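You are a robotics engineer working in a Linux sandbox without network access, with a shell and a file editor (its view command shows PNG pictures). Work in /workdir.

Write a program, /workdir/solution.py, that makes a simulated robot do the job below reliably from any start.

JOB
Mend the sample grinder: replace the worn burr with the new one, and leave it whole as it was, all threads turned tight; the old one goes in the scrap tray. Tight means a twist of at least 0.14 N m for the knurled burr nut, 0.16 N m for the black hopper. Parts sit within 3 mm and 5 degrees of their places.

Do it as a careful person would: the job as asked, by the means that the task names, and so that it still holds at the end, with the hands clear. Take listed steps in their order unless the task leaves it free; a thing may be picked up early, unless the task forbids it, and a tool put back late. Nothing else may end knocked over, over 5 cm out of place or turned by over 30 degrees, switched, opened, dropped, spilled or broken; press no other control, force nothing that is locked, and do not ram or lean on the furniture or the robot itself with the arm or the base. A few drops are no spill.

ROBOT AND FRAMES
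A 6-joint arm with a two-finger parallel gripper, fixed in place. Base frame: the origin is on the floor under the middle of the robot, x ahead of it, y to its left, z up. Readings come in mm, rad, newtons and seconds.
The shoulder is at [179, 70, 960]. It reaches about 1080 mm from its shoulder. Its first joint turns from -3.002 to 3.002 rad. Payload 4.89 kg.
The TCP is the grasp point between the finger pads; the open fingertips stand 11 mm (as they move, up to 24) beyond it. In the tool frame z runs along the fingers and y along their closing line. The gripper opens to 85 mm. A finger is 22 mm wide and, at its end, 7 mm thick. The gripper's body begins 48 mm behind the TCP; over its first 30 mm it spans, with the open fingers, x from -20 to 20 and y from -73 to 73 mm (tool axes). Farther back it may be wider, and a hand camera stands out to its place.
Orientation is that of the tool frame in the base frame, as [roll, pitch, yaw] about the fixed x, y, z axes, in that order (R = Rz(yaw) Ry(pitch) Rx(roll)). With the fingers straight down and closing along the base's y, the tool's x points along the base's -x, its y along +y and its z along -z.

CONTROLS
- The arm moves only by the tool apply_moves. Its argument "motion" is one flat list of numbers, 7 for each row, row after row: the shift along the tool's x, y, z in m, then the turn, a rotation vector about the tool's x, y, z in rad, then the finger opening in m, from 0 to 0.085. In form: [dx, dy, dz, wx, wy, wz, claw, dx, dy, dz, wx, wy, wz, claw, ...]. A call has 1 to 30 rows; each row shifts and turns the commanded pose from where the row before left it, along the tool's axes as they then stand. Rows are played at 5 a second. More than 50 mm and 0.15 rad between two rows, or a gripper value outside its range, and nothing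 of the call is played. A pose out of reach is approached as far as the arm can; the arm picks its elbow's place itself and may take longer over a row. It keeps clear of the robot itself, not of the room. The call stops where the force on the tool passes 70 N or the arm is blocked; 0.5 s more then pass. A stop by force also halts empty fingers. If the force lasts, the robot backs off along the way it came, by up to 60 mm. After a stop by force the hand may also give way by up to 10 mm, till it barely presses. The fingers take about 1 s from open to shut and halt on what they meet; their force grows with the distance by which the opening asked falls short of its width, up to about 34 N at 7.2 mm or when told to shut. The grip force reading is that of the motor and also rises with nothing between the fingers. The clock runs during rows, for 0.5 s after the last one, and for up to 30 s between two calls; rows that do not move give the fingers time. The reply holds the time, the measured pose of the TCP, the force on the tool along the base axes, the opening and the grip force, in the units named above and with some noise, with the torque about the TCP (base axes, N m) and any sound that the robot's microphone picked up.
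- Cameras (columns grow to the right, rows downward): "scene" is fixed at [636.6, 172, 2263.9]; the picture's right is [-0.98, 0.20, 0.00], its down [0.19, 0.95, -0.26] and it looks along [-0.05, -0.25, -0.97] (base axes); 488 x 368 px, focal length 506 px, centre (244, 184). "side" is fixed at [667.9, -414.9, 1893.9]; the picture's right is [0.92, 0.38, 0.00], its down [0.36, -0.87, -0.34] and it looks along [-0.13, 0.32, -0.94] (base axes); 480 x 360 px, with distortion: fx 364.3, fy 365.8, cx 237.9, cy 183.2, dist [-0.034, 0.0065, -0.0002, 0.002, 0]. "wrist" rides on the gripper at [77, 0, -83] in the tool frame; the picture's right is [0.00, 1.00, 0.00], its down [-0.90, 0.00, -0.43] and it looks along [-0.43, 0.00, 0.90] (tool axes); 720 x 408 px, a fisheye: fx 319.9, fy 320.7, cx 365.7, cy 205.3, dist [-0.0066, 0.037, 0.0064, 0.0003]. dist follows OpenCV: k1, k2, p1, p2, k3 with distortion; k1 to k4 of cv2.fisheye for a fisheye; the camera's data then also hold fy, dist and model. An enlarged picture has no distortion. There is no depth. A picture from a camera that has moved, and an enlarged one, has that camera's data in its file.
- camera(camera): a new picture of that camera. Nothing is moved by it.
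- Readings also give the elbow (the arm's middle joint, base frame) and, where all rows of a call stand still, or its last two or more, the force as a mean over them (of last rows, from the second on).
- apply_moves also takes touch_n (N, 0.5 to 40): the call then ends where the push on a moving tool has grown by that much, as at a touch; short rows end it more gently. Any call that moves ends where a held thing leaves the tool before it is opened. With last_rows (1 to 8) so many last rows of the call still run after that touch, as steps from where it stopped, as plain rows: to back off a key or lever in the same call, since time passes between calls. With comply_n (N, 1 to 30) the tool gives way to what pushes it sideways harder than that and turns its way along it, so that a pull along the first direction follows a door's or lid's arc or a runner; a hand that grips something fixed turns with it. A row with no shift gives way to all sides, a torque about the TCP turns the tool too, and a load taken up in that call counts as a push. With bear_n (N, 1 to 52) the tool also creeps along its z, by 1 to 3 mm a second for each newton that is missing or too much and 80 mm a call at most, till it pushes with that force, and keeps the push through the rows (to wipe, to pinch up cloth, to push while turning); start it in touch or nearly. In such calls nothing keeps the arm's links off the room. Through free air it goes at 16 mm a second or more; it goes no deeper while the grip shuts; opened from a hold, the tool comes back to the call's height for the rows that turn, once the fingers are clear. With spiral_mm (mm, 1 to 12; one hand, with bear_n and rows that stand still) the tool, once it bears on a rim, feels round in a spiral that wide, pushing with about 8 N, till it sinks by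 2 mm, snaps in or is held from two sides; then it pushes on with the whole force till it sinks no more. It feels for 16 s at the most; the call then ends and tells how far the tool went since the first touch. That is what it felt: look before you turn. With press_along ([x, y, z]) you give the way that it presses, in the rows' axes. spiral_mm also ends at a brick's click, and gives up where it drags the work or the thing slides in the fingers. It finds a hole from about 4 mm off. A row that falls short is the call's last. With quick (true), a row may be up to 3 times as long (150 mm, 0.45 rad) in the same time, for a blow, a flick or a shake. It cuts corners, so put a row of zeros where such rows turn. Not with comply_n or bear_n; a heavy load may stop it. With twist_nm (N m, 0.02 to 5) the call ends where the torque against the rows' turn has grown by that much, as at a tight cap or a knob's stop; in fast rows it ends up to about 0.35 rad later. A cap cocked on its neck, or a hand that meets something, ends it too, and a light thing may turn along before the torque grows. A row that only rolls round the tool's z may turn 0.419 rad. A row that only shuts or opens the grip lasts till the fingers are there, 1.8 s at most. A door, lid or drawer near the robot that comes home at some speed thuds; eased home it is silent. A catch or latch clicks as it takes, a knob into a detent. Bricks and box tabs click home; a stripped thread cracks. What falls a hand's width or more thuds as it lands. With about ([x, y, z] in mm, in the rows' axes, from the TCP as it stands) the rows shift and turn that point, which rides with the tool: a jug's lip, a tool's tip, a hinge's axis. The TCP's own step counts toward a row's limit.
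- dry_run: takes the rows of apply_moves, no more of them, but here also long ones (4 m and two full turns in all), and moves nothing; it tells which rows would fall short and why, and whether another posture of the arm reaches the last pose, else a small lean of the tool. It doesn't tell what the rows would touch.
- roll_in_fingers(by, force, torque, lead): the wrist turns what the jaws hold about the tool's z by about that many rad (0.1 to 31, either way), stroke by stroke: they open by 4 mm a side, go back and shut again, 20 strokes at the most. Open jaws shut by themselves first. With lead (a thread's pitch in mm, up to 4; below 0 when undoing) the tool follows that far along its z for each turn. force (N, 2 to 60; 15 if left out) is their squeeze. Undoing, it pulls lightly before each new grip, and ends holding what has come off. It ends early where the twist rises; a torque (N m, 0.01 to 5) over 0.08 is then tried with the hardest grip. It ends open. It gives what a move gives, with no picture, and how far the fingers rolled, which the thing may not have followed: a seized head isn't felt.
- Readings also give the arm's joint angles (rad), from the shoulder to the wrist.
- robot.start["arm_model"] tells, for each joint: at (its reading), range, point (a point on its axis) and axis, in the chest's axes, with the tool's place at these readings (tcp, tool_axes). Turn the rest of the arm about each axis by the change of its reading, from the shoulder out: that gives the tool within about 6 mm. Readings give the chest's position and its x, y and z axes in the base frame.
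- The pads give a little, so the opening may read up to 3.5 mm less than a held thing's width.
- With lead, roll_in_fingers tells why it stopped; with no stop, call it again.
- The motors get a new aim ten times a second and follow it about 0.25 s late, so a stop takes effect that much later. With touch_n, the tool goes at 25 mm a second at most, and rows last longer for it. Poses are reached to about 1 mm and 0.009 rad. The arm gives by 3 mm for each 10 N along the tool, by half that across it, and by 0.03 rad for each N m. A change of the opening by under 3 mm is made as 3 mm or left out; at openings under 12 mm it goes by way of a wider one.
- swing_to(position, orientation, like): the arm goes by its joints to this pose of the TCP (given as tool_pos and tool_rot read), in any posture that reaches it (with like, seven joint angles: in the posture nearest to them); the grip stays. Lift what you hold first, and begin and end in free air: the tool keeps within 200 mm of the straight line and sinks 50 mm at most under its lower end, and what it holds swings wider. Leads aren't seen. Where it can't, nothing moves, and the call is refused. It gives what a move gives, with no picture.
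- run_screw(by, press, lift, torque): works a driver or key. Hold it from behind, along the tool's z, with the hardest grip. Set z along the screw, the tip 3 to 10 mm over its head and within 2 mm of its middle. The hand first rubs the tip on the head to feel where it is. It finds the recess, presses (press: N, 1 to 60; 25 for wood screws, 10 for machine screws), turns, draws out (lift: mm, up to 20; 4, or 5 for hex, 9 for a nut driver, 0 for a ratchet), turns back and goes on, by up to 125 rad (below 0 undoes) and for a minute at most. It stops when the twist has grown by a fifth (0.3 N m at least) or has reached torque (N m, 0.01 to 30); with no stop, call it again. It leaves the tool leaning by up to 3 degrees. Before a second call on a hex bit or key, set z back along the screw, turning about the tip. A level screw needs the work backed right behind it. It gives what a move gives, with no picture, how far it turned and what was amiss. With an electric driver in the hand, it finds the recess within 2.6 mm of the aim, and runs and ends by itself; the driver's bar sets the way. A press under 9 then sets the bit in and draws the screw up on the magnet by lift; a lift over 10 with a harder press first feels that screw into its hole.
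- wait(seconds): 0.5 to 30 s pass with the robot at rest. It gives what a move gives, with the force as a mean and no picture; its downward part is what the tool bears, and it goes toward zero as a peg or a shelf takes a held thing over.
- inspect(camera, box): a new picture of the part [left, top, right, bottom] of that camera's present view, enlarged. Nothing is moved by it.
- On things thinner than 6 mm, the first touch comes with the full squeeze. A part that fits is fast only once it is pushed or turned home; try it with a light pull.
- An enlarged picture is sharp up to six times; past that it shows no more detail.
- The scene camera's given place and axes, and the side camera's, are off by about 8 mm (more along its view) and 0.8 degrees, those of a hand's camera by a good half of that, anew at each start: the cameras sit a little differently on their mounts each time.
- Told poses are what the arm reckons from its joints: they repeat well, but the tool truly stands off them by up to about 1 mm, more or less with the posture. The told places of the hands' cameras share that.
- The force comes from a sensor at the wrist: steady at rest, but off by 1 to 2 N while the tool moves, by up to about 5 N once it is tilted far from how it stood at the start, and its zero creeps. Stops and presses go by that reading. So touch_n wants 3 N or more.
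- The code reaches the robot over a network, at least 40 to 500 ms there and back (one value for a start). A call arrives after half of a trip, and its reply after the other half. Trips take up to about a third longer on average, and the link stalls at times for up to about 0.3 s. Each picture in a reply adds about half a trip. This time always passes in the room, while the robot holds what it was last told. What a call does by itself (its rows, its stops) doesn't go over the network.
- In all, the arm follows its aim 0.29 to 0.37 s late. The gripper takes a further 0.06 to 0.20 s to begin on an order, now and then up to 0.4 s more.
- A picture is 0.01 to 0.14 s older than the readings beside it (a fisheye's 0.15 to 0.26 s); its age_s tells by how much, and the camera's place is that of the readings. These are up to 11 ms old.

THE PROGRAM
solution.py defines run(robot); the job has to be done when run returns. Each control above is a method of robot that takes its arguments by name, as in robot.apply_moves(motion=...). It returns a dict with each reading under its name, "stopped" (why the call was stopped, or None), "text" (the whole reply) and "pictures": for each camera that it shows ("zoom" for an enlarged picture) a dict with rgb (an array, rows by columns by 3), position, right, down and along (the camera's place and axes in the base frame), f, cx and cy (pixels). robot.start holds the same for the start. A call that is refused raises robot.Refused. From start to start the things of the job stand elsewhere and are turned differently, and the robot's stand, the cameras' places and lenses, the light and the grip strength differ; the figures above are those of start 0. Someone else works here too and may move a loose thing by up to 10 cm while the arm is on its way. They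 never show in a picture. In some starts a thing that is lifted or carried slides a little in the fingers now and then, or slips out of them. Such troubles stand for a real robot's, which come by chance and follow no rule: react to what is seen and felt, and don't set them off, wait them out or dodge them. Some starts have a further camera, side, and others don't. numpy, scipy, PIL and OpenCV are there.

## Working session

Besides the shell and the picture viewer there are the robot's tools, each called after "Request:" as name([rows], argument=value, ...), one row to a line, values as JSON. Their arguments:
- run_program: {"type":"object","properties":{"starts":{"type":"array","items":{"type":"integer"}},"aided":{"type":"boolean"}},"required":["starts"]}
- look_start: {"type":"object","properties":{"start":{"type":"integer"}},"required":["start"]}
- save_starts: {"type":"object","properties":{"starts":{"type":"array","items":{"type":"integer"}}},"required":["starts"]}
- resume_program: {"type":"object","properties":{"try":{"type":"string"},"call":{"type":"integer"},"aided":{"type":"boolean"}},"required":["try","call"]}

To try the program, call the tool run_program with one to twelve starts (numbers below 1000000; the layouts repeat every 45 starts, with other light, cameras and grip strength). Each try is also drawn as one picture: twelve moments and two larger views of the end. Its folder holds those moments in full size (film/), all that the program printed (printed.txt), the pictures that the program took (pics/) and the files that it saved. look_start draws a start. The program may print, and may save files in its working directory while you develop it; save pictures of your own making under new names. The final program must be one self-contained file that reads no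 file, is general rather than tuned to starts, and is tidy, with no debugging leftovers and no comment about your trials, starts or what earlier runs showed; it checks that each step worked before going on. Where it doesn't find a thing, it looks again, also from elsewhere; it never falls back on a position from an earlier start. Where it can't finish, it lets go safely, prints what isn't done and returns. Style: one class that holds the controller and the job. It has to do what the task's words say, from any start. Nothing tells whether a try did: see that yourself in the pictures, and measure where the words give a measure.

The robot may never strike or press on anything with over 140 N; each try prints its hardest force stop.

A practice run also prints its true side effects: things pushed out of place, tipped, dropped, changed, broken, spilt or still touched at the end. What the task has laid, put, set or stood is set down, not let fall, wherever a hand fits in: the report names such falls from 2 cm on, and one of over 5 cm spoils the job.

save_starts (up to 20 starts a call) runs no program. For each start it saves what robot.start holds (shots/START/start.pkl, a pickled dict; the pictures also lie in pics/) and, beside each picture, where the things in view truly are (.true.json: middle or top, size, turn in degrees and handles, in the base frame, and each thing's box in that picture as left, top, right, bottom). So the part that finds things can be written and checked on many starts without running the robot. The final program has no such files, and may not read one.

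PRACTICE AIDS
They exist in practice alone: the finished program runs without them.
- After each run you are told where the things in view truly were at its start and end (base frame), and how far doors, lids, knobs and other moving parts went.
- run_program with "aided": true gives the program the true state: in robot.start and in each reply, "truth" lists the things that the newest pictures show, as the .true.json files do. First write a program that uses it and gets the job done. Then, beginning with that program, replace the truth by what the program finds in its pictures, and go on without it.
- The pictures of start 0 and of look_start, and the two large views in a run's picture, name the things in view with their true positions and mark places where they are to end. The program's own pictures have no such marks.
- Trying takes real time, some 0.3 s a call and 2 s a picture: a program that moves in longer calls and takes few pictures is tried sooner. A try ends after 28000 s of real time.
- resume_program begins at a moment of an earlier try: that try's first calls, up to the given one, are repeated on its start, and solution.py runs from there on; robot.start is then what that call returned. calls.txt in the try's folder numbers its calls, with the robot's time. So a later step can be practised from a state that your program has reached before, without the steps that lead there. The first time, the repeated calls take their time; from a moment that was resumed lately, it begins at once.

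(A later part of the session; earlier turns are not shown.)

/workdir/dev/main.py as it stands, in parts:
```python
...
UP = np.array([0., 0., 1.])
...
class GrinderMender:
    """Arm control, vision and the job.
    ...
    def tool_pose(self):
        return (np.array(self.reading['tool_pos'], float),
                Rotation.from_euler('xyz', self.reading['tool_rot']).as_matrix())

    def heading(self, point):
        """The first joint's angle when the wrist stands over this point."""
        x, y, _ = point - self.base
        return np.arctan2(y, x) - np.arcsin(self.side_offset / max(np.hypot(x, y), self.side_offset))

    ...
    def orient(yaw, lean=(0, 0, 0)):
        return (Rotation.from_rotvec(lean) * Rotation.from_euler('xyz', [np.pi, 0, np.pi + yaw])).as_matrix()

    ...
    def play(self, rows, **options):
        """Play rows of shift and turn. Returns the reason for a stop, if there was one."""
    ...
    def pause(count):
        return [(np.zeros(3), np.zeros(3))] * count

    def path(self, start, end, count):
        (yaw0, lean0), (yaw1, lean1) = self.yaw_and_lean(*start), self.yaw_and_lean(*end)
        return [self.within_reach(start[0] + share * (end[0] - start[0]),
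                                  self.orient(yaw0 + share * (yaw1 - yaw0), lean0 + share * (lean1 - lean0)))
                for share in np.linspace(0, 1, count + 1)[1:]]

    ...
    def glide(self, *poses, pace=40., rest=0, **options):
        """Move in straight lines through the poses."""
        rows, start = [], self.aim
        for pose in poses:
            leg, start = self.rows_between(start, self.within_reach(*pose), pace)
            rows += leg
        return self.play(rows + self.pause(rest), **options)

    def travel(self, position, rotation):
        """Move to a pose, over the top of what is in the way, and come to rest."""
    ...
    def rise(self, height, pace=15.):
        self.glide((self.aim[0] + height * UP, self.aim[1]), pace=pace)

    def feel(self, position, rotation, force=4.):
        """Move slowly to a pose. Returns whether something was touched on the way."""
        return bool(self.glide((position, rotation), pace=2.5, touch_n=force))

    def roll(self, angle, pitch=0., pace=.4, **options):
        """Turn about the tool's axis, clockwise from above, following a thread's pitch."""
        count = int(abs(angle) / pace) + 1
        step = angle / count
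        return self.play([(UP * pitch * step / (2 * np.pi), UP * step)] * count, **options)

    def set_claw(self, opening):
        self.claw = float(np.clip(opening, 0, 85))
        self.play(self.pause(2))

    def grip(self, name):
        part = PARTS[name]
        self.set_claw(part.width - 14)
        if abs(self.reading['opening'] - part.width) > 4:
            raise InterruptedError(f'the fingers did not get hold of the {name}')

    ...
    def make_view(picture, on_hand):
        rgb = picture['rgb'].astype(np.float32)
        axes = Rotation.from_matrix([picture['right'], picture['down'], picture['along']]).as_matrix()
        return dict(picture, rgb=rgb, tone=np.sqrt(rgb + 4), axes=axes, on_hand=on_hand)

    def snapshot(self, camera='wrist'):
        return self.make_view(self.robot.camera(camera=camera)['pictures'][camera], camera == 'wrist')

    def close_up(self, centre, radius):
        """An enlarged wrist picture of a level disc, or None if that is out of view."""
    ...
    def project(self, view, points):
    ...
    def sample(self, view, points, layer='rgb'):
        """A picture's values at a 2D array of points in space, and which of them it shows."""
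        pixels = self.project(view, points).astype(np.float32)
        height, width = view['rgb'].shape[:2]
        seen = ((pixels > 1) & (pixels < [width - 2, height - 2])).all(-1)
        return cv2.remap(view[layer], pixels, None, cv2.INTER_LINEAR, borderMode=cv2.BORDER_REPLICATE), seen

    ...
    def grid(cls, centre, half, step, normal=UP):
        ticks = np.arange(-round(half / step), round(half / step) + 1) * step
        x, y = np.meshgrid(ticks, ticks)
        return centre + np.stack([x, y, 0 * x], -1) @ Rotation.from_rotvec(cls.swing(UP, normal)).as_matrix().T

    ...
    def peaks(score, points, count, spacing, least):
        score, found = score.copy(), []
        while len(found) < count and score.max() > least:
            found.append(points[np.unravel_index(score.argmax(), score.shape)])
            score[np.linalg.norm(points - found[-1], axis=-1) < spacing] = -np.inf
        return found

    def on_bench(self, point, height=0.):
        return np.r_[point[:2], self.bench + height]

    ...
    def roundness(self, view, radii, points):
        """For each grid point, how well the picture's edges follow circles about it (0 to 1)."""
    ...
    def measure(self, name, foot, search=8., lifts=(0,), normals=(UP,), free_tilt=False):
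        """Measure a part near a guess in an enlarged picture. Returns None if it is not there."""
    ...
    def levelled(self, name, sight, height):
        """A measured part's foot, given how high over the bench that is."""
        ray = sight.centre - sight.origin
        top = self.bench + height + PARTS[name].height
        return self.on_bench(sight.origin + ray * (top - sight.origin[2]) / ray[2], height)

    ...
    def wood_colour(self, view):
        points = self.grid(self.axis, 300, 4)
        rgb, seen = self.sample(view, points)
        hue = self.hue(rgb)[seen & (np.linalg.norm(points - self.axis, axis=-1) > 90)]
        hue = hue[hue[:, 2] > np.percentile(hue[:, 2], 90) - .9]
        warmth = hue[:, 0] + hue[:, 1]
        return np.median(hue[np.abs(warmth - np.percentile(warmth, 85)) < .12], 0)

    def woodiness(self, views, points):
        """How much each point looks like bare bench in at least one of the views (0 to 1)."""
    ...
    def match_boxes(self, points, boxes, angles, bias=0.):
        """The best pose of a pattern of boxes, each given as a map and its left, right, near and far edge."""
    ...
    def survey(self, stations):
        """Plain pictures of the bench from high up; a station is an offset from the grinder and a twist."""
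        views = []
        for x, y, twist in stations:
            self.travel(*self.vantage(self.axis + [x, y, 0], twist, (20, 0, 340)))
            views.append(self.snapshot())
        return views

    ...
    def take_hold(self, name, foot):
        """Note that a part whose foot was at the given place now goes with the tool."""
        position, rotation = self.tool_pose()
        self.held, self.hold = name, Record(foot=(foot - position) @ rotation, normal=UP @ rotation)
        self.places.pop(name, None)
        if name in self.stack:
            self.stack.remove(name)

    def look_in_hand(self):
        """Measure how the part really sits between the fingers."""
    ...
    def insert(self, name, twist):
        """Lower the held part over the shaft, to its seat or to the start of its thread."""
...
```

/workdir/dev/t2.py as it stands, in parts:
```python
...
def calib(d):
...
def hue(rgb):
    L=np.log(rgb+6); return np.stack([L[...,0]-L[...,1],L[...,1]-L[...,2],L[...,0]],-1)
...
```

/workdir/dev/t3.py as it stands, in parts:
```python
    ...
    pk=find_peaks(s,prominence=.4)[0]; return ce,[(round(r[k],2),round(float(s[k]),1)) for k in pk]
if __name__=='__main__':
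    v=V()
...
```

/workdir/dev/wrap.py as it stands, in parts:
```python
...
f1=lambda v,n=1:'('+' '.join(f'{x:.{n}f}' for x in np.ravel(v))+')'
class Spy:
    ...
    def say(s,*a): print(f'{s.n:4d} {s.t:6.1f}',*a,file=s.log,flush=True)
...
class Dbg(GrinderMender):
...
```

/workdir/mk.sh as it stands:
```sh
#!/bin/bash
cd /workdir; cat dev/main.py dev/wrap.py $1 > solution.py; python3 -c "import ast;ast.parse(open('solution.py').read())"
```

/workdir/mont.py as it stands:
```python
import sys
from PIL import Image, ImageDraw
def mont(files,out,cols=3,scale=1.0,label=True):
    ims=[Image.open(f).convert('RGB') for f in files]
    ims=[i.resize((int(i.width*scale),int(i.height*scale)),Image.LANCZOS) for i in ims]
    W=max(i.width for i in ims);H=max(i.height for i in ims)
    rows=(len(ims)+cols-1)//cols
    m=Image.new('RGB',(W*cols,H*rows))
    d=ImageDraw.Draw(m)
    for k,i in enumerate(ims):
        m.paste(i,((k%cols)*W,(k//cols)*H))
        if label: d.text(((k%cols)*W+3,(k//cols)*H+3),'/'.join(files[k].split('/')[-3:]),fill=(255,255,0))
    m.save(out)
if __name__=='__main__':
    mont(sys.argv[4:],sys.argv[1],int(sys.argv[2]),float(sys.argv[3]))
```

View /tmp/m.png

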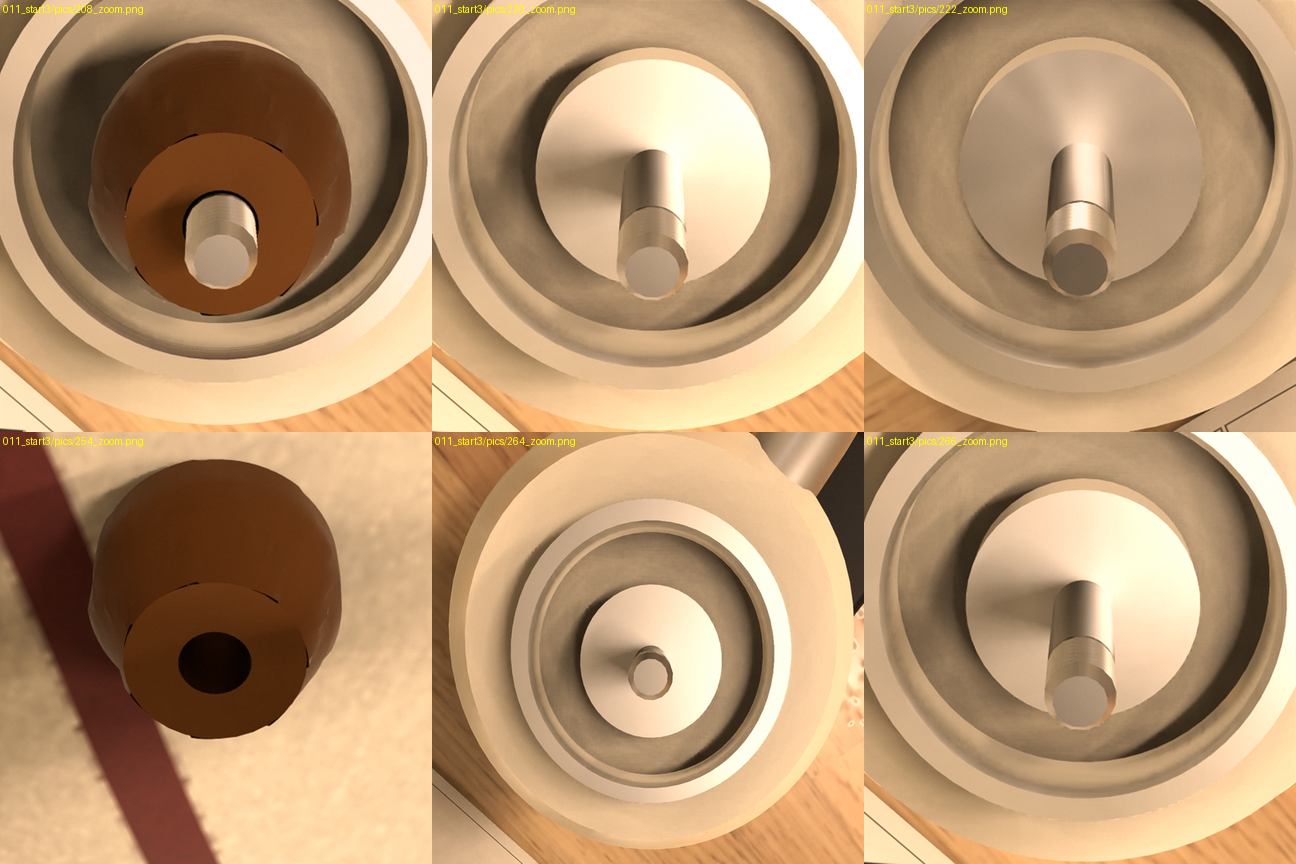

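```bash
cd /workdir && ls runs/011_start0/pics runs/011_start2/pics runs/011_start9/pics | grep -c png; for s in 0 2 9; do ls runs/011_start$s/pics | grep png | tr '\n' ' ' | cut -c1-1100; echo; done; cat runs/011_start2/pics/004_wrist.json | head -30
```

```text
282
000_scene.png 000_side.png 000_wrist.png 002_scene.png 004_wrist.png 005_zoom.png 008_wrist.png 009_zoom.png 011_wrist.png 012_zoom.png 015_wrist.png 016_zoom.png 018_wrist.png 019_zoom.png 022_zoom.png 024_zoom.png 027_zoom.png 033_wrist.png 036_wrist.png 038_wrist.png 039_zoom.png 040_zoom.png 043_zoom.png 045_zoom.png 070_wrist.png 072_wrist.png 074_wrist.png 077_wrist.png 079_wrist.png 081_wrist.png 084_zoom.png 090_zoom.png 092_zoom.png 100_wrist.png 102_wrist.png 105_zoom.png 111_zoom.png 113_zoom.png 164_wrist.png 166_wrist.png 169_wrist.png 171_zoom.png 172_zoom.png 177_zoom.png 179_zoom.png 187_zoom.png 189_zoom.png 197_zoom.png 199_zoom.png 208_zoom.png 210_zoom.png 217_wrist.png 219_zoom.png 224_wrist.png 225_zoom.png 227_wrist.png 228_zoom.png 230_zoom.png 231_zoom.png 236_wrist.png 237_zoom.png 238_zoom.png 240_zoom.png 245_wrist.png 246_zoom.png 248_zoom.png 253_wrist.png 254_zoom.png 255_zoom.png 256_zoom.png 258_zoom.png 262_wrist.png 263_zoom.png 264_zoom.png 270_wrist.png 271_zoom.png 272_zoom.png 273_zoom.png 275_zoom.png 

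000_scene.png 000_side.png 000_wrist.png 002_scene.png 004_wrist.png 005_zoom.png 008_wrist.png 009_zoom.png 011_wrist.png 012_zoom.png 015_wrist.png 016_zoom.png 019_wrist.png 020_zoom.png 022_zoom.png 025_zoom.png 027_zoom.png 034_wrist.png 036_wrist.png 039_wrist.png 040_zoom.png 043_zoom.png 045_zoom.png 070_wrist.png 072_wrist.png 074_wrist.png 077_wrist.png 079_wrist.png 081_wrist.png 084_wrist.png 086_zoom.png 092_zoom.png 095_zoom.png 102_wrist.png 105_zoom.png 112_zoom.png 114_zoom.png 167_wrist.png 169_wrist.png 171_zoom.png 172_zoom.png 178_zoom.png 180_zoom.png 186_wrist.png 189_zoom.png 194_wrist.png 195_zoom.png 197_wrist.png 198_zoom.png 201_zoom.png 207_zoom.png 208_zoom.png 216_zoom.png 220_wrist.png 223_wrist.png 225_wrist.png 227_wrist.png 229_wrist.png 230_zoom.png 231_zoom.png 232_zoom.png 234_wrist.png 235_zoom.png 236_zoom.png 238_zoom.png 240_wrist.png 241_zoom.png 242_zoom.png 243_zoom.png 245_wrist.png 246_zoom.png 247_zoom.png 249_wrist.png 250_zoom.png 252_wrist.png 253_zoom.png 255_zoom.png 256_zoom.png 258_wrist.png 259_zoom.png 260_zoom.png 261_zoom.png

000_scene.png 000_side.png 000_wrist.png 002_scene.png 004_wrist.png 005_zoom.png 008_wrist.png 009_zoom.png 011_wrist.png 012_zoom.png 015_wrist.png 016_zoom.png 018_wrist.png 019_zoom.png 022_zoom.png 024_zoom.png 027_zoom.png 033_wrist.png 036_wrist.png 038_wrist.png 039_zoom.png 040_zoom.png 041_zoom.png 044_wrist.png 045_zoom.png 046_zoom.png 047_zoom.png 051_wrist.png 052_zoom.png 053_zoom.png 054_zoom.png 056_wrist.png 059_wrist.png 061_wrist.png 064_wrist.png 066_wrist.png 067_zoom.png 068_zoom.png 069_zoom.png 072_wrist.png 073_zoom.png 074_zoom.png 075_zoom.png 078_wrist.png 079_zoom.png 081_wrist.png 082_zoom.png 083_zoom.png 086_wrist.png 087_zoom.png 089_zoom.png 092_zoom.png 116_wrist.png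 118_wrist.png 120_wrist.png 122_wrist.png 124_wrist.png 127_zoom.png 133_zoom.png 135_zoom.png 142_wrist.png 144_wrist.png 147_zoom.png 153_zoom.png 155_zoom.png 203_zoom.png 205_zoom.png 226_wrist.png 228_wrist.png 230_zoom.png 236_zoom.png 238_zoom.png 244_wrist.png 246_zoom.png 252_wrist.png 253_zoom.png 255_wrist.png 256_zoom.png 258_zoom.png 265_zoom.png 266_zoom.png 274_zoom.png 

{"position": [671.3, -230.1, 1334.1], "right": [0.5379, 0.8429, 0.0007], "down": [0.7525, -0.4806, 0.4502], "along": [0.3799, -0.2417, -0.8929], "f": 319.9, "cx": 365.7, "cy": 205.3, "fy": 320.7, "dist": [-0.0066, 0.037, 0.0064, 0.0003], "model": "fisheye", "age_s": 0.193}
```

```bash
cd /workdir && python3 mont.py /tmp/m.png 3 0.6 runs/011_start2/pics/{189,201,208,216}_zoom.png runs/011_start9/pics/{266,274}_zoom.png
```

```text
(no output)
```

View /tmp/m.png

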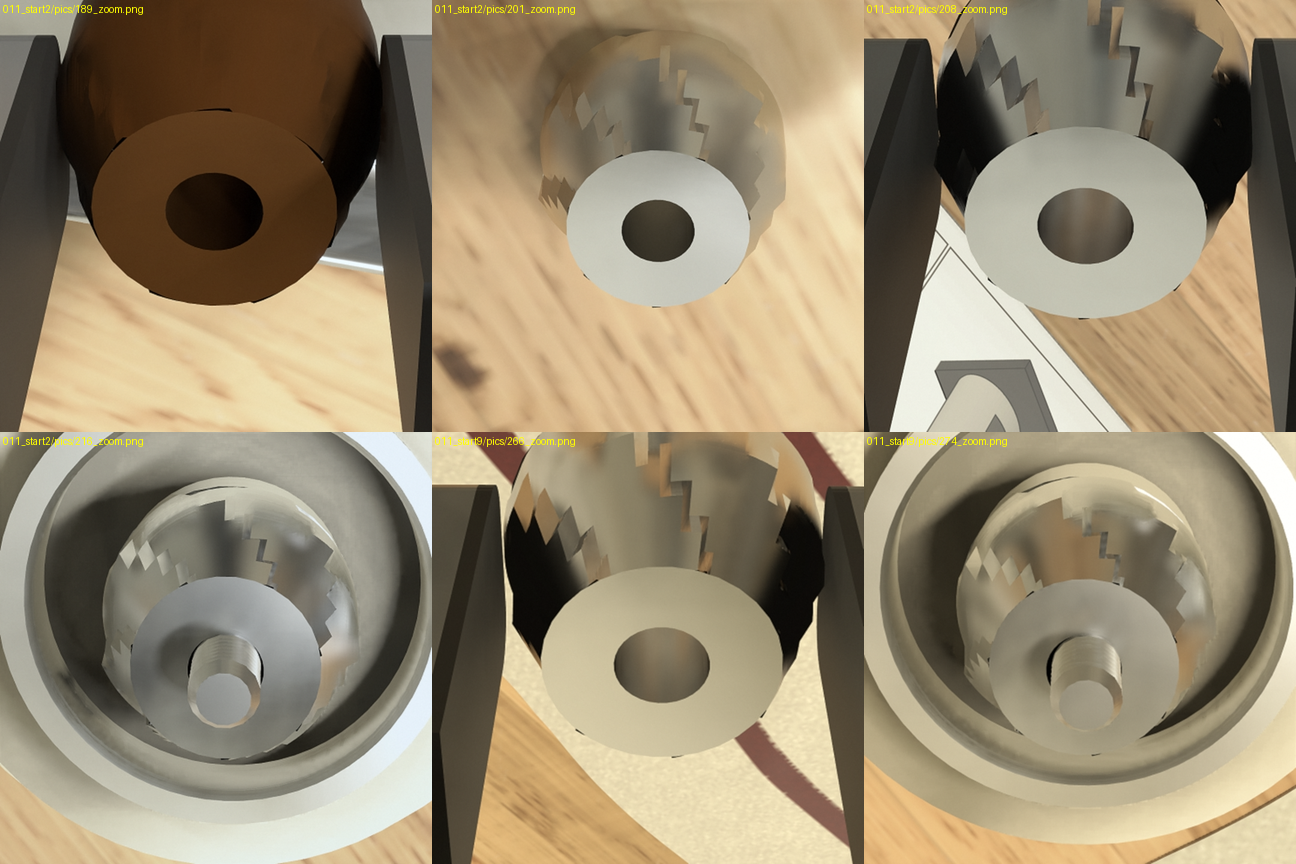

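```bash
cd /workdir && cat > dev/x1.py <<'E'

def run(robot):
    spy=Spy(robot); d=Dbg(spy); T=spy.truth
    if 'new burr' not in T: d.snapshot('scene')
    B=np.array(T['new burr']['centre']); d.axis=d.on_bench(np.array(T['knurled burr nut']['centre']))
    R=d.orient(-np.pi/2,(-.8,0,0))
    d.travel(B+[0,70,200],R); d.glide((B+[0,45,45],R),rest=3)
    d.snapshot(); d.close_up(B,30)
    v=d.snapshot(); px=d.project(v,B[None,None]*1.)[0,0]; spy.inspect(camera='wrist',box=[int(px[0]-60),int(px[1]-60),int(px[0]+60),int(px[1]+60)])
    d.glide((B+[0,70,200],R))
    P=B+[0,0,150]; d.travel(P,d.orient(d.heading(P)-2.6))
    def e(t): spy.say(t,f1(d.tool_pose()[0]-d.aim[0],2),f1(d.tool_pose()[0]-P,2),f1(np.degrees(Rotation.from_matrix(d.tool_pose()[1]@d.aim[1].T).as_rotvec()),2))
    e('start')
    for k in range(3):
        d.set_claw(6); e('shut'); d.roll(-5.2,1.25,twist_nm=.4); e('roll'); d.set_claw(36); e('open'); d.roll(5.2); e('back'); d.play(d.pause(2)); e('pause')
    for k in range(4):
        d.play([(np.array([.3,0,0]),np.zeros(3))]); e('x.3')
    for k in range(4):
        d.play([(np.array([0,0,.3]),np.zeros(3))]); e('z.3')
    d.claw=54; Q=d.on_bench(B,28); R=d.orient(d.heading(B)); d.travel(Q+[0,0,40],R)
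    s=d.measure('new burr',d.on_bench(B)); f=d.levelled('new burr',s,0); spy.say(f1(f-B))
    d.feel(Q,R); d.grip('new burr'); d.take_hold('new burr',d.on_bench(B)); spy.say('op',d.reading['opening'],d.reading['grip_force'])
    d.rise(10); d.look_in_hand()
    for k in range(4):
        d.glide((Q+[0,60,10],R),(Q+[0,0,10],R),pace=45,rest=2); spy.say('op',d.reading['opening']); d.look_in_hand()
E
./mk.sh dev/x1.py
```

```text
(no output)
```

Request:
run_program(starts=[0,3], aided=true)

```text
start 0: the program ran to its end; ended at 80 s after 45 calls; force stops 0; side effects: sg cone is still touched; picture: runs/012_start0/film.png
truly, at the start (base frame, mm): sample grinder middle [604.0, -240.0, 999.0], turned -179.0 degrees; new burr middle [485.0, -97.0, 922.0], turned -167.0 degrees; red cutting ring middle [605.0, -262.0, 1061.0], turned -179.0 degrees; knurled burr nut middle [605.0, -262.0, 1084.0], turned -179.0 degrees; black hopper middle [605.0, -262.0, 1088.0], turned -179.0 degrees; worn burr middle [605.0, -262.0, 1065.0], turned -179.0 degrees; scrap top [790.0, -180.0, 914.0], turned -153.0 degrees
truly, at the end (base frame, mm): sample grinder middle [604.0, -240.0, 999.0], turned -179.0 degrees; new burr middle [484.0, -97.0, 931.0], turned -168.0 degrees; red cutting ring middle [605.0, -262.0, 1061.0], turned -179.0 degrees; knurled burr nut middle [605.0, -262.0, 1084.0], turned -179.0 degrees; black hopper middle [605.0, -262.0, 1088.0], turned -179.0 degrees; worn burr middle [605.0, -262.0, 1065.0], turned -179.0 degrees; scrap top [790.0, -180.0, 914.0], turned -153.0 degrees; scrap tray middle [790.0, -180.0, 921.0], turned -153.0 degrees; grinder leaflet middle [652.0, -485.0, 1043.0], turned -176.0 degrees; top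 sink unit drawer middle [846.0, -272.0, 777.0], slid to 0.0 (shut 0.0, open 475.0)
truly, parts that move: top sink unit drawer slides from 0 (shut) to 475 (open) mm: 0 at the start, 0 to 0 on the way, 0 at the end

start 3: the program ran to its end; ended at 76 s after 45 calls; force stops 0; side effects: sg cone is still touched; picture: runs/012_start3/film.png
truly, at the start (base frame, mm): sample grinder middle [563.0, -220.0, 999.0], turned -166.0 degrees; new burr middle [438.0, -292.0, 922.0], turned 66.0 degrees; red cutting ring middle [568.0, -242.0, 1061.0], turned -166.0 degrees; knurled burr nut middle [568.0, -242.0, 1084.0], turned -166.0 degrees; black hopper middle [568.0, -242.0, 1088.0], turned -166.0 degrees; worn burr middle [568.0, -242.0, 1065.0], turned -166.0 degrees; scrap top [731.0, -112.0, 914.0], turned -179.0 degrees; grinder leaflet middle [604.0, -437.0, 1043.0], turned -177.0 degrees
truly, at the end (base frame, mm): sample grinder middle [563.0, -220.0, 999.0], turned -166.0 degrees; new burr middle [437.0, -292.0, 931.0], turned 61.0 degrees; red cutting ring middle [568.0, -242.0, 1061.0], turned -166.0 degrees; knurled burr nut middle [568.0, -242.0, 1084.0], turned -166.0 degrees; black hopper middle [568.0, -242.0, 1088.0], turned -166.0 degrees; worn burr middle [568.0, -242.0, 1065.0], turned -166.0 degrees; scrap top [731.0, -112.0, 914.0], turned -179.0 degrees; grinder leaflet middle [604.0, -437.0, 1043.0], turned -177.0 degrees; scrap tray middle [731.0, -112.0, 921.0], turned -179.0 degrees; top sink unit drawer middle [796.0, -272.0, 777.0], slid to 0.0 (shut 0.0, open 475.0)
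truly, parts that move: top sink unit drawer slides from 0 (shut) to 475 (open) mm: 0 at the start, 0 to 0 on the way, 0 at the end
```

```bash
cd /workdir && cut -c1-150 runs/012_start0/log.txt; tail -20 runs/012_start3/log.txt | cut -c1-150 | grep -v look_in; ls runs/012_start0/pics | grep png; python3 mont.py /tmp/m.png 2 0.9 $(ls runs/012_start0/pics/*zoom.png | sed -n 2p) $(ls runs/012_start3/pics/*zoom.png | sed -n 2p)
```

```text
   8   12.3 start (0.00 0.52 0.00) (0.00 0.80 0.00) (-0.06 -0.07 -0.07)
   9   14.5 shut (0.00 0.52 0.00) (0.00 0.80 0.00) (-0.06 -0.07 -0.07)
  10   18.2    roll -5.2 p-axis (-120.2 165.6 163.2) F (0.4 -0.4 0.5) Tz 0.01 op 5.2 gf 0.1
  10   18.2 roll (-0.20 0.32 0.17) (-0.20 0.60 1.20) (-0.16 0.04 0.40)
  11   20.3 open (-0.20 0.22 0.17) (-0.20 0.50 1.20) (-0.16 0.04 0.29)
  12   23.9 back (0.30 0.12 0.37) (0.30 0.40 1.40) (-0.00 0.15 -0.07)
  13   25.1 pause (0.30 0.12 0.37) (0.30 0.40 1.40) (0.01 0.15 0.22)
  14   27.1 shut (0.30 0.22 0.37) (0.30 0.50 1.40) (0.01 0.15 0.22)
  15   30.7    roll -5.2 p-axis (-120.1 165.7 165.2) F (0.0 -0.5 -0.2) Tz 0.0 op 6.5 gf 0.1
  15   30.7 roll (-0.10 0.42 1.13) (-0.10 0.70 3.20) (-0.11 -0.06 0.06)
  16   32.5 open (-0.10 0.42 1.13) (-0.10 0.70 3.20) (-0.14 -0.01 -0.00)
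  17   36.1 back (-0.20 0.02 1.23) (-0.20 0.30 3.30) (0.01 0.04 -0.13)
  18   37.4 pause (-0.20 0.02 1.13) (-0.20 0.30 3.20) (0.01 0.04 0.10)
  19   39.2 shut (-0.20 0.02 1.13) (-0.20 0.30 3.20) (0.01 0.04 0.10)
  20   42.8    roll -5.2 p-axis (-120.3 165.4 166.0) F (-0.4 -0.4 -0.1) Tz 0.0 op 6.8 gf 0.1
  20   42.8 roll (-0.30 0.12 0.90) (-0.30 0.40 4.00) (-0.09 0.02 0.17)
  21   44.4 open (-0.30 0.02 0.90) (-0.30 0.30 4.00) (-0.06 -0.03 -0.00)
  22   48.0 back (-0.30 -0.08 1.10) (-0.30 0.20 4.20) (0.06 0.04 0.22)
  23   49.2 pause (-0.40 -0.08 1.10) (-0.40 0.20 4.20) (0.06 0.04 0.22)
  24   50.2 x.3 (-0.70 -0.08 1.10) (-0.40 0.20 4.20) (0.06 0.04 0.22)
  25   51.2 x.3 (0.40 0.02 1.10) (1.00 0.30 4.20) (0.06 0.04 0.22)
  26   52.2 x.3 (0.00 0.02 1.20) (0.90 0.30 4.30) (0.06 0.04 0.22)
  27   53.2 x.3 (-0.30 0.01 1.10) (0.90 0.30 4.20) (0.06 0.04 0.22)
  28   54.2 z.3 (-0.30 0.01 1.40) (0.90 0.30 4.20) (0.06 0.04 0.22)
  29   55.3 z.3 (-0.30 0.01 1.70) (0.90 0.30 4.20) (0.06 0.04 0.22)
  30   56.3 z.3 (-0.30 -0.19 1.00) (0.90 0.10 3.20) (0.06 0.04 0.22)
  31   57.3 z.3 (-0.30 -0.18 1.40) (0.90 0.10 3.30) (0.06 0.04 0.22)
  33   62.4    m new burr r=0.89 q=1.00 c=(482.6 -91.7 938.9) n=(0.0 0.0) err(-2.4 5.3 4.9) truetilt 0 
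  33   62.4 (0.1 4.0 -12.0)
  35   68.7 op 33.3 33.9
  36   69.7 > look_in_hand
  37   69.7    m new burr r=0.80 q=0.99 c=(481.6 -91.9 948.4) n=(-0.1 -0.3) err(-2.3 6.2 4.4) truetilt 0 
  37   69.7 < look_in_hand True foot (5.3 3.2 25.0) n (-0.1 -0.4)
  38   72.1 op 33.3
  38   72.1 > look_in_hand
  39   72.1    m new burr r=0.81 q=0.99 c=(481.5 -91.4 947.6) n=(0.1 -0.3) err(-2.5 5.7 4.6) truetilt 0 
  39   72.1 < look_in_hand True foot (5.4 3.3 24.8) n (-0.3 -0.3)
  40   74.5 op 33.3
  40   74.5 > look_in_hand
  41   74.5    m new burr r=0.82 q=1.00 c=(481.5 -92.3 947.5) n=(-0.1 -0.2) err(-2.4 5.7 4.5) truetilt 0 
  41   74.5 < look_in_hand True foot (5.4 2.9 24.8) n (-0.1 -0.3)
  42   76.8 op 33.3
  42   76.8 > look_in_hand
  43   76.8    m new burr r=0.80 q=0.99 c=(481.6 -92.2 947.8) n=(-0.0 -0.4) err(-2.4 5.8 4.8) truetilt 0 
  43   76.8 < look_in_hand True foot (5.5 3.0 24.8) n (-0.3 -0.4)
  44   79.2 op 33.3
  44   79.2 > look_in_hand
  45   79.2    m new burr r=0.82 q=1.00 c=(481.6 -92.1 947.5) n=(-0.1 -0.2) err(-2.3 5.0 4.5) truetilt 0 
  45   79.2 < look_in_hand True foot (5.3 3.1 24.8) n (-0.1 -0.3)
  35   66.2 op 33.6 44.2
  37   67.1    m new burr r=0.83 q=1.00 c=(438.7 -292.3 942.1) n=(-0.1 -0.5) err(0.7 -0.2 -0.9) truetilt 0 
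  38   69.2 op 33.3
  39   69.2    m new burr r=0.89 q=1.00 c=(438.8 -292.6 942.2) n=(-0.1 -0.6) err(0.8 -0.5 -0.8) truetilt 0 
  40   71.3 op 33.3
  41   71.3    m new burr r=0.87 q=1.00 c=(437.6 -292.6 942.6) n=(-0.0 -0.6) err(0.6 -0.5 -1.4) truetilt 0 
  42   73.4 op 33.3
  43   73.4    m new burr r=0.87 q=1.00 c=(438.7 -292.7 942.1) n=(-0.0 -0.6) err(0.7 -0.6 -0.9) truetilt 0 
  44   75.5 op 33.3
  45   75.5    m new burr r=0.87 q=1.00 c=(438.1 -292.7 942.4) n=(-0.0 -0.6) err(1.1 -0.6 -0.6) truetilt 0 
000_scene.png
000_side.png
000_wrist.png
004_wrist.png
005_zoom.png
006_wrist.png
007_zoom.png
043_zoom.png
048_zoom.png
050_zoom.png
053_zoom.png
055_zoom.png
057_zoom.png
```

View /tmp/m.png

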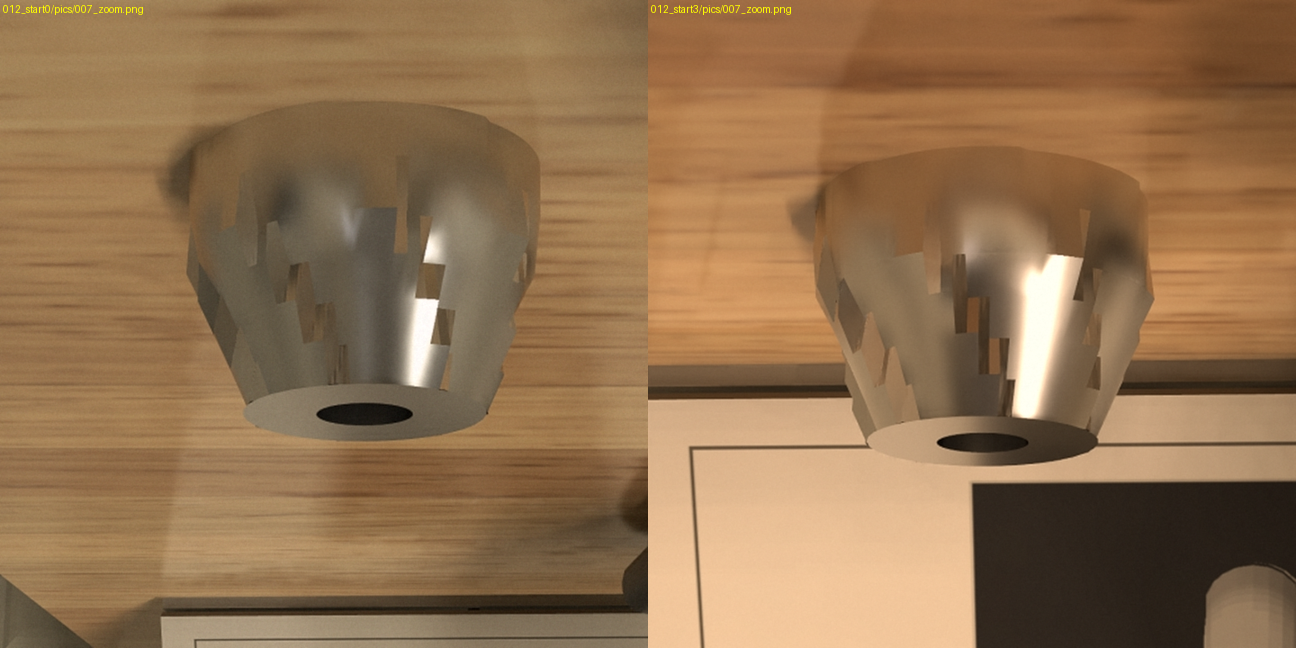

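```bash
cd /workdir
cat > dev/t6.py <<'E'
import sys,pickle,time,glob; sys.path.insert(0,'dev')
from main import *
np.set_printoptions(precision=2,suppress=True,linewidth=170)
def load(f):
    d=pickle.load(open(f,'rb')); s=int(f.split('start')[1].split('/')[0])
    g=GrinderMender(Record(start=pickle.load(open(f'shots/{s%45}/start.pkl','rb')))); g.mount=d['mount']; g.axis=d['axis']; g.bench=d['bench']
    V=[dict(v,rgb=v['rgb'].astype(np.float32),tone=np.sqrt(v['rgb'].astype(np.float32)+4)) for v in d['views']]
    g.wood=np.median([g.wood_colour(w) for w in V],0)
    return s,g,V,d['truth']
if __name__=='__main__':
    out=[]
    for f in sorted(glob.glob('runs/011_*/survey.pkl'))[:8:2]:
        s,g,V,T=load(f); P=g.grid(g.axis,520,4)[::-1]
        row=[]
        for v in (V[0],V[2],V[4],V[5]):
            rgb,seen=g.sample(v,P); row.append(rgb*seen[...,None])
        row.append(np.repeat(g.woodiness(V,P)[...,None],3,2)*255)
        out.append(np.hstack(row)); print(s,T['grinder leaflet']['centre']-g.axis)
    cv2.imwrite('/tmp/m.png',np.vstack(out)[...,::-1])
E
python3 dev/t6.py; python3 - <<'E'
import json,glob
for s in range(20):
    T={}
    for f in glob.glob(f'/workdir/shots/{s}/**/*.true.json',recursive=True):
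        d=json.load(open(f)); d=d if isinstance(d,list) else d.get('things',d)
        for t in d: T[t['name']]=t
    g=T['sample grinder']; c=T.get('grinder leaflet')
    print(s,g['centre'][:2],g.get('turn'),c and (c['centre'][0]-g['centre'][0],c['centre'][1]-g['centre'][1],c.get('turn')),[k for k in T if k not in('sample grinder','new burr','red cutting ring','knurled burr nut','black hopper','worn burr','scrap','scrap tray','grinder leaflet')])
E
```

```text
0 [  46.43 -223.39  132.54]
12 [  91.76 -176.48  133.11]
2 [  70.4  -271.68  132.72]
5 [  17.89 -234.49  131.62]
0 [604.0, -240.0] None None []
1 [658.0, -380.0] None None []
2 [671.0, -225.0] None None []
3 [563.0, -220.0] None (41.0, -217.0, None) []
4 [741.0, -339.0] None None []
5 [700.0, -309.0] None None []
6 [630.0, -262.0] None None []
7 [650.0, -340.0] None None []
8 [579.0, -315.0] None None []
9 [782.0, -317.0] None None []
10 [749.0, -298.0] None None []
11 [775.0, -230.0] None None []
12 [597.0, -367.0] None None []
13 [646.0, -284.0] None None []
14 [464.0, -253.0] None (140.0, -247.0, None) []
15 [774.0, -298.0] None None []
16 [536.0, -300.0] None None []
17 [637.0, -320.0] None None []
18 [658.0, -249.0] None None []
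19 [659.0, -352.0] None None [][ WARN:0@0.776] global loadsave.cpp:1063 imwrite_ Unsupported depth image for selected encoder is fallbacked to CV_8U.
```

View /tmp/m.png

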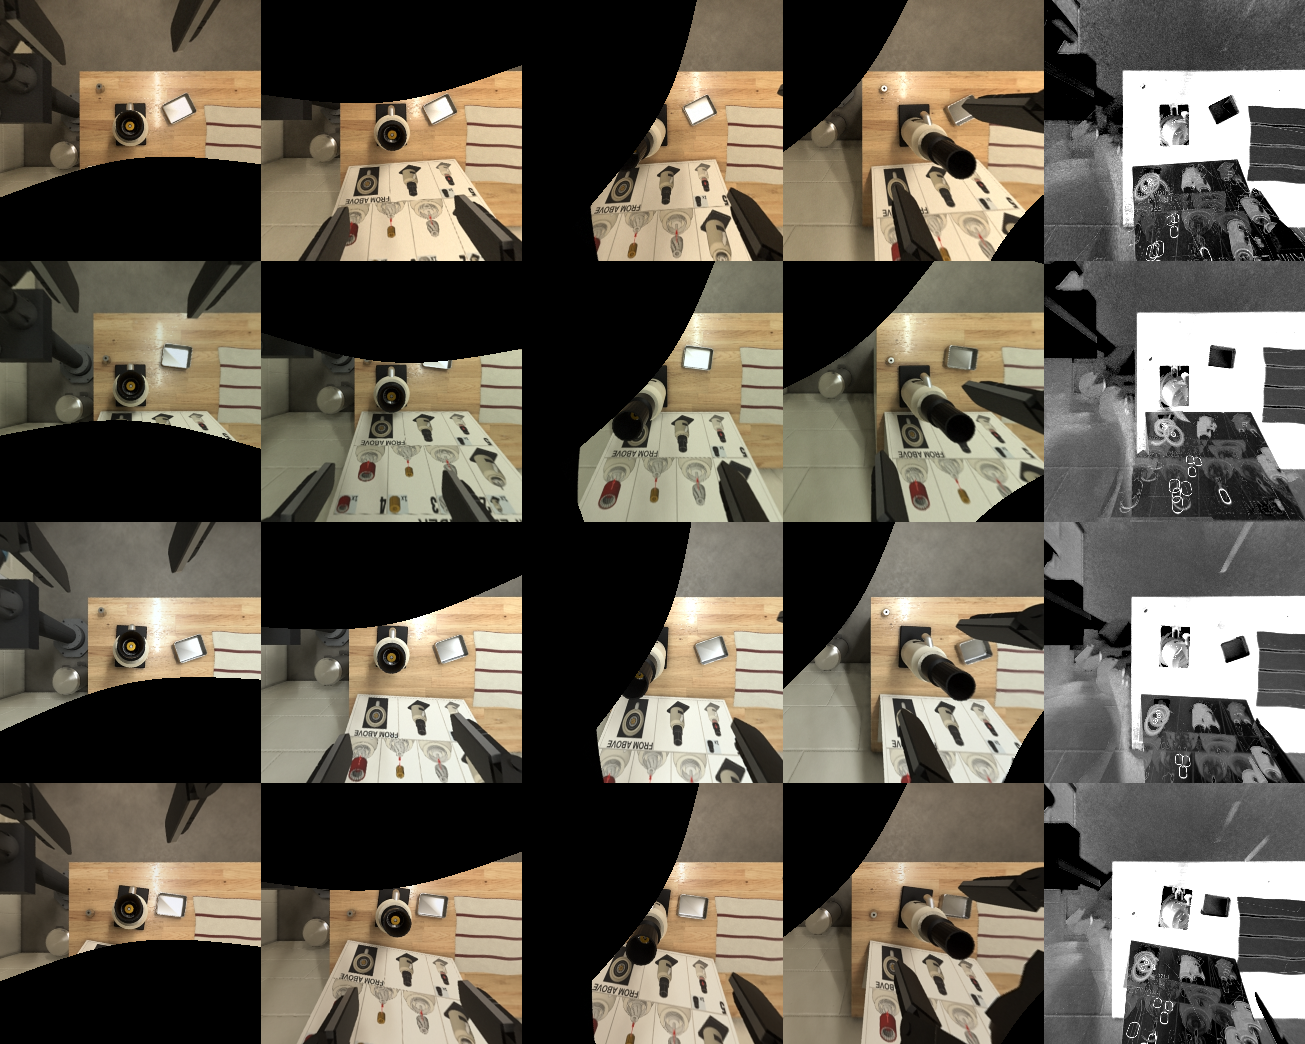

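```bash
cd /workdir && cat > dev/t7.py <<'E'
from t6 import *
from t2 import calib
def sets():
    for f in sorted(glob.glob('runs/01[1-9]_*/survey.pkl')): yield load(f)
    for s in (1,3,6,8,12,14,17,19):
        d=pickle.load(open(f'runs/010_start{s}/data.pkl','rb')); v,N=calib(d); T=d['truth']
        g=GrinderMender(Record(start=pickle.load(open(f'shots/{s}/start.pkl','rb')))); g.mount=v.mount; g.axis=g.on_bench(N)
        V=[g.make_view(c,True) for c in d['high']]; g.wood=np.median([g.wood_colour(w) for w in V],0)
        yield s,g,V,T
def card(self,views):
    points = self.grid(self.axis, 520, 5)
    wood = self.woodiness(views, points)
    bright = np.max([self.hue(rgb)[..., 2] * seen for rgb, seen in (self.sample(view, points) for view in views)], 0)
    paper = ((1 - wood) * np.clip(2.5 * (bright - self.wood[2]) + 1.5, 0, 1)).astype(np.float32)
    boxes = [(paper, (-205, 205, 0, 20)), (wood, (-205, 205, -20, 0)), (paper/2,(-205,205,20,100)),(-paper/6, (-245, -215, 0, 20)), (-paper/6, (215, 245, 0, 20))]
    best=None
    for a in np.arange(0,2*np.pi,.03):
        x,y,_=np.moveaxis((self.axis-points)@Rotation.from_rotvec(a*UP).as_matrix(),-1,0)
        if abs(a-np.pi)>1.6 and 0: continue
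        c=self.match_boxes(points,boxes,[a],-1.*((np.abs(x)>230)|(y>-50)))
        if best is None or c.score>best.score: best=c
    return best
if __name__=='__main__':
  for s,g,V,T in sets():
    t0=time.time(); P=g.grid(g.on_bench(g.axis,24),480,1.3)
    R=np.sort([g.roundness(v,(11.2,4.3),P) for v in V],0); sc=R[-2:].mean(0)
    pk=g.peaks(sc,P,3,30,0); B=np.array(T['new burr']['centre'])
    t1=time.time(); c=card(g,V)
    print(s,[(round(np.linalg.norm((p-B)[:2])),round(float(sc.ravel()[np.linalg.norm(P-p,axis=-1).argmin()]),2)) for p in pk],round(t1-t0,1),'card',round(float(c.score),2),(c.centre+96*c.axes[:,1]-T['grinder leaflet']['centre'])[:2],round(np.degrees(np.arctan2(c.axes[1,0],c.axes[0,0]))),T['grinder leaflet'].get('yaw',T['grinder leaflet'].get('turned')),round(time.time()-t1,1))
  print(T['grinder leaflet'])
E
python3 dev/t7.py
```

```text
0 [(1, 0.92), (520, 0.48), (215, 0.47)] 0.9 card 2.06 [ 0.13 -2.38] -176 -176.0 3.5
1 [(1, 0.91), (243, 0.47), (488, 0.47)] 0.8 card 1.94 [-3.53 -0.33] -178 -177.0 3.8
12 [(1, 0.9), (259, 0.53), (630, 0.48)] 0.8 card 1.78 [6.17 0.51] 179 180.0 3.7
15 [(1, 0.92), (423, 0.51), (460, 0.47)] 0.8 card 1.93 [-4.25  0.77] -180 -180.0 3.9
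2 [(1, 0.91), (540, 0.52), (188, 0.46)] 0.9 card 1.97 [ 9.65 -4.19] 177 177.0 4.0
3 [(1, 0.89), (542, 0.53), (352, 0.44)] 0.9 card 1.93 [-1.98 -1.31] -178 -177.0 3.7
5 [(1, 0.88), (151, 0.51), (357, 0.47)] 0.9 card 1.94 [ 0.72 -5.1 ] 170 170.0 3.6
9 [(1, 0.85), (432, 0.51), (248, 0.48)] 0.7 card 2.04 [-2.5  -0.06] -176 -176.0 3.3
1 [(1, 0.88), (373, 0.54), (342, 0.47)] 0.5 card 1.97 [-0.95 -0.31] -176 -177.0 3.3
3 [(0, 0.84), (540, 0.52), (109, 0.47)] 0.5 card 1.95 [ 2.96 -1.4 ] -178 -177.0 3.2
6 [(0, 0.95), (407, 0.54), (466, 0.49)] 0.5 card 1.99 [ 2.88 -1.18] -173 -173.0 3.4
8 [(2, 0.84), (423, 0.58), (553, 0.5)] 0.6 card 2.03 [ 0.41 -2.4 ] 179 179.0 3.5
12 [(1, 0.85), (551, 0.58), (258, 0.55)] 0.6 card 1.82 [4.02 0.41] -180 180.0 3.6
14 [(1, 0.95), (422, 0.63), (396, 0.5)] 0.6 card 1.99 [ 5.68 -0.81] -174 -174.0 3.5
17 [(1, 0.94), (406, 0.6), (310, 0.57)] 0.6 card 1.98 [1.27 0.09] -176 -176.0 3.5
19 [(1, 0.91), (231, 0.56), (297, 0.51)] 0.5 card 2.02 [ 5.39 -3.44] 177 177.0 3.5
{'name': 'grinder leaflet', 'centre': [755.0, -657.0, 1043.0], 'size': [420.0, 193.0, 265.0], 'yaw': 177.0, 'tilt': 0, 'foot_top_z': [910.0, 1175.0]}
```

```bash
cd /workdir && python3 mont.py /tmp/m.png 3 0.6 runs/011_start0/pics/{070,072,074,100,102,164}_wrist.png runs/011_start2/pics/{070,072,167}_wrist.png
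```

```text
(no output)
```

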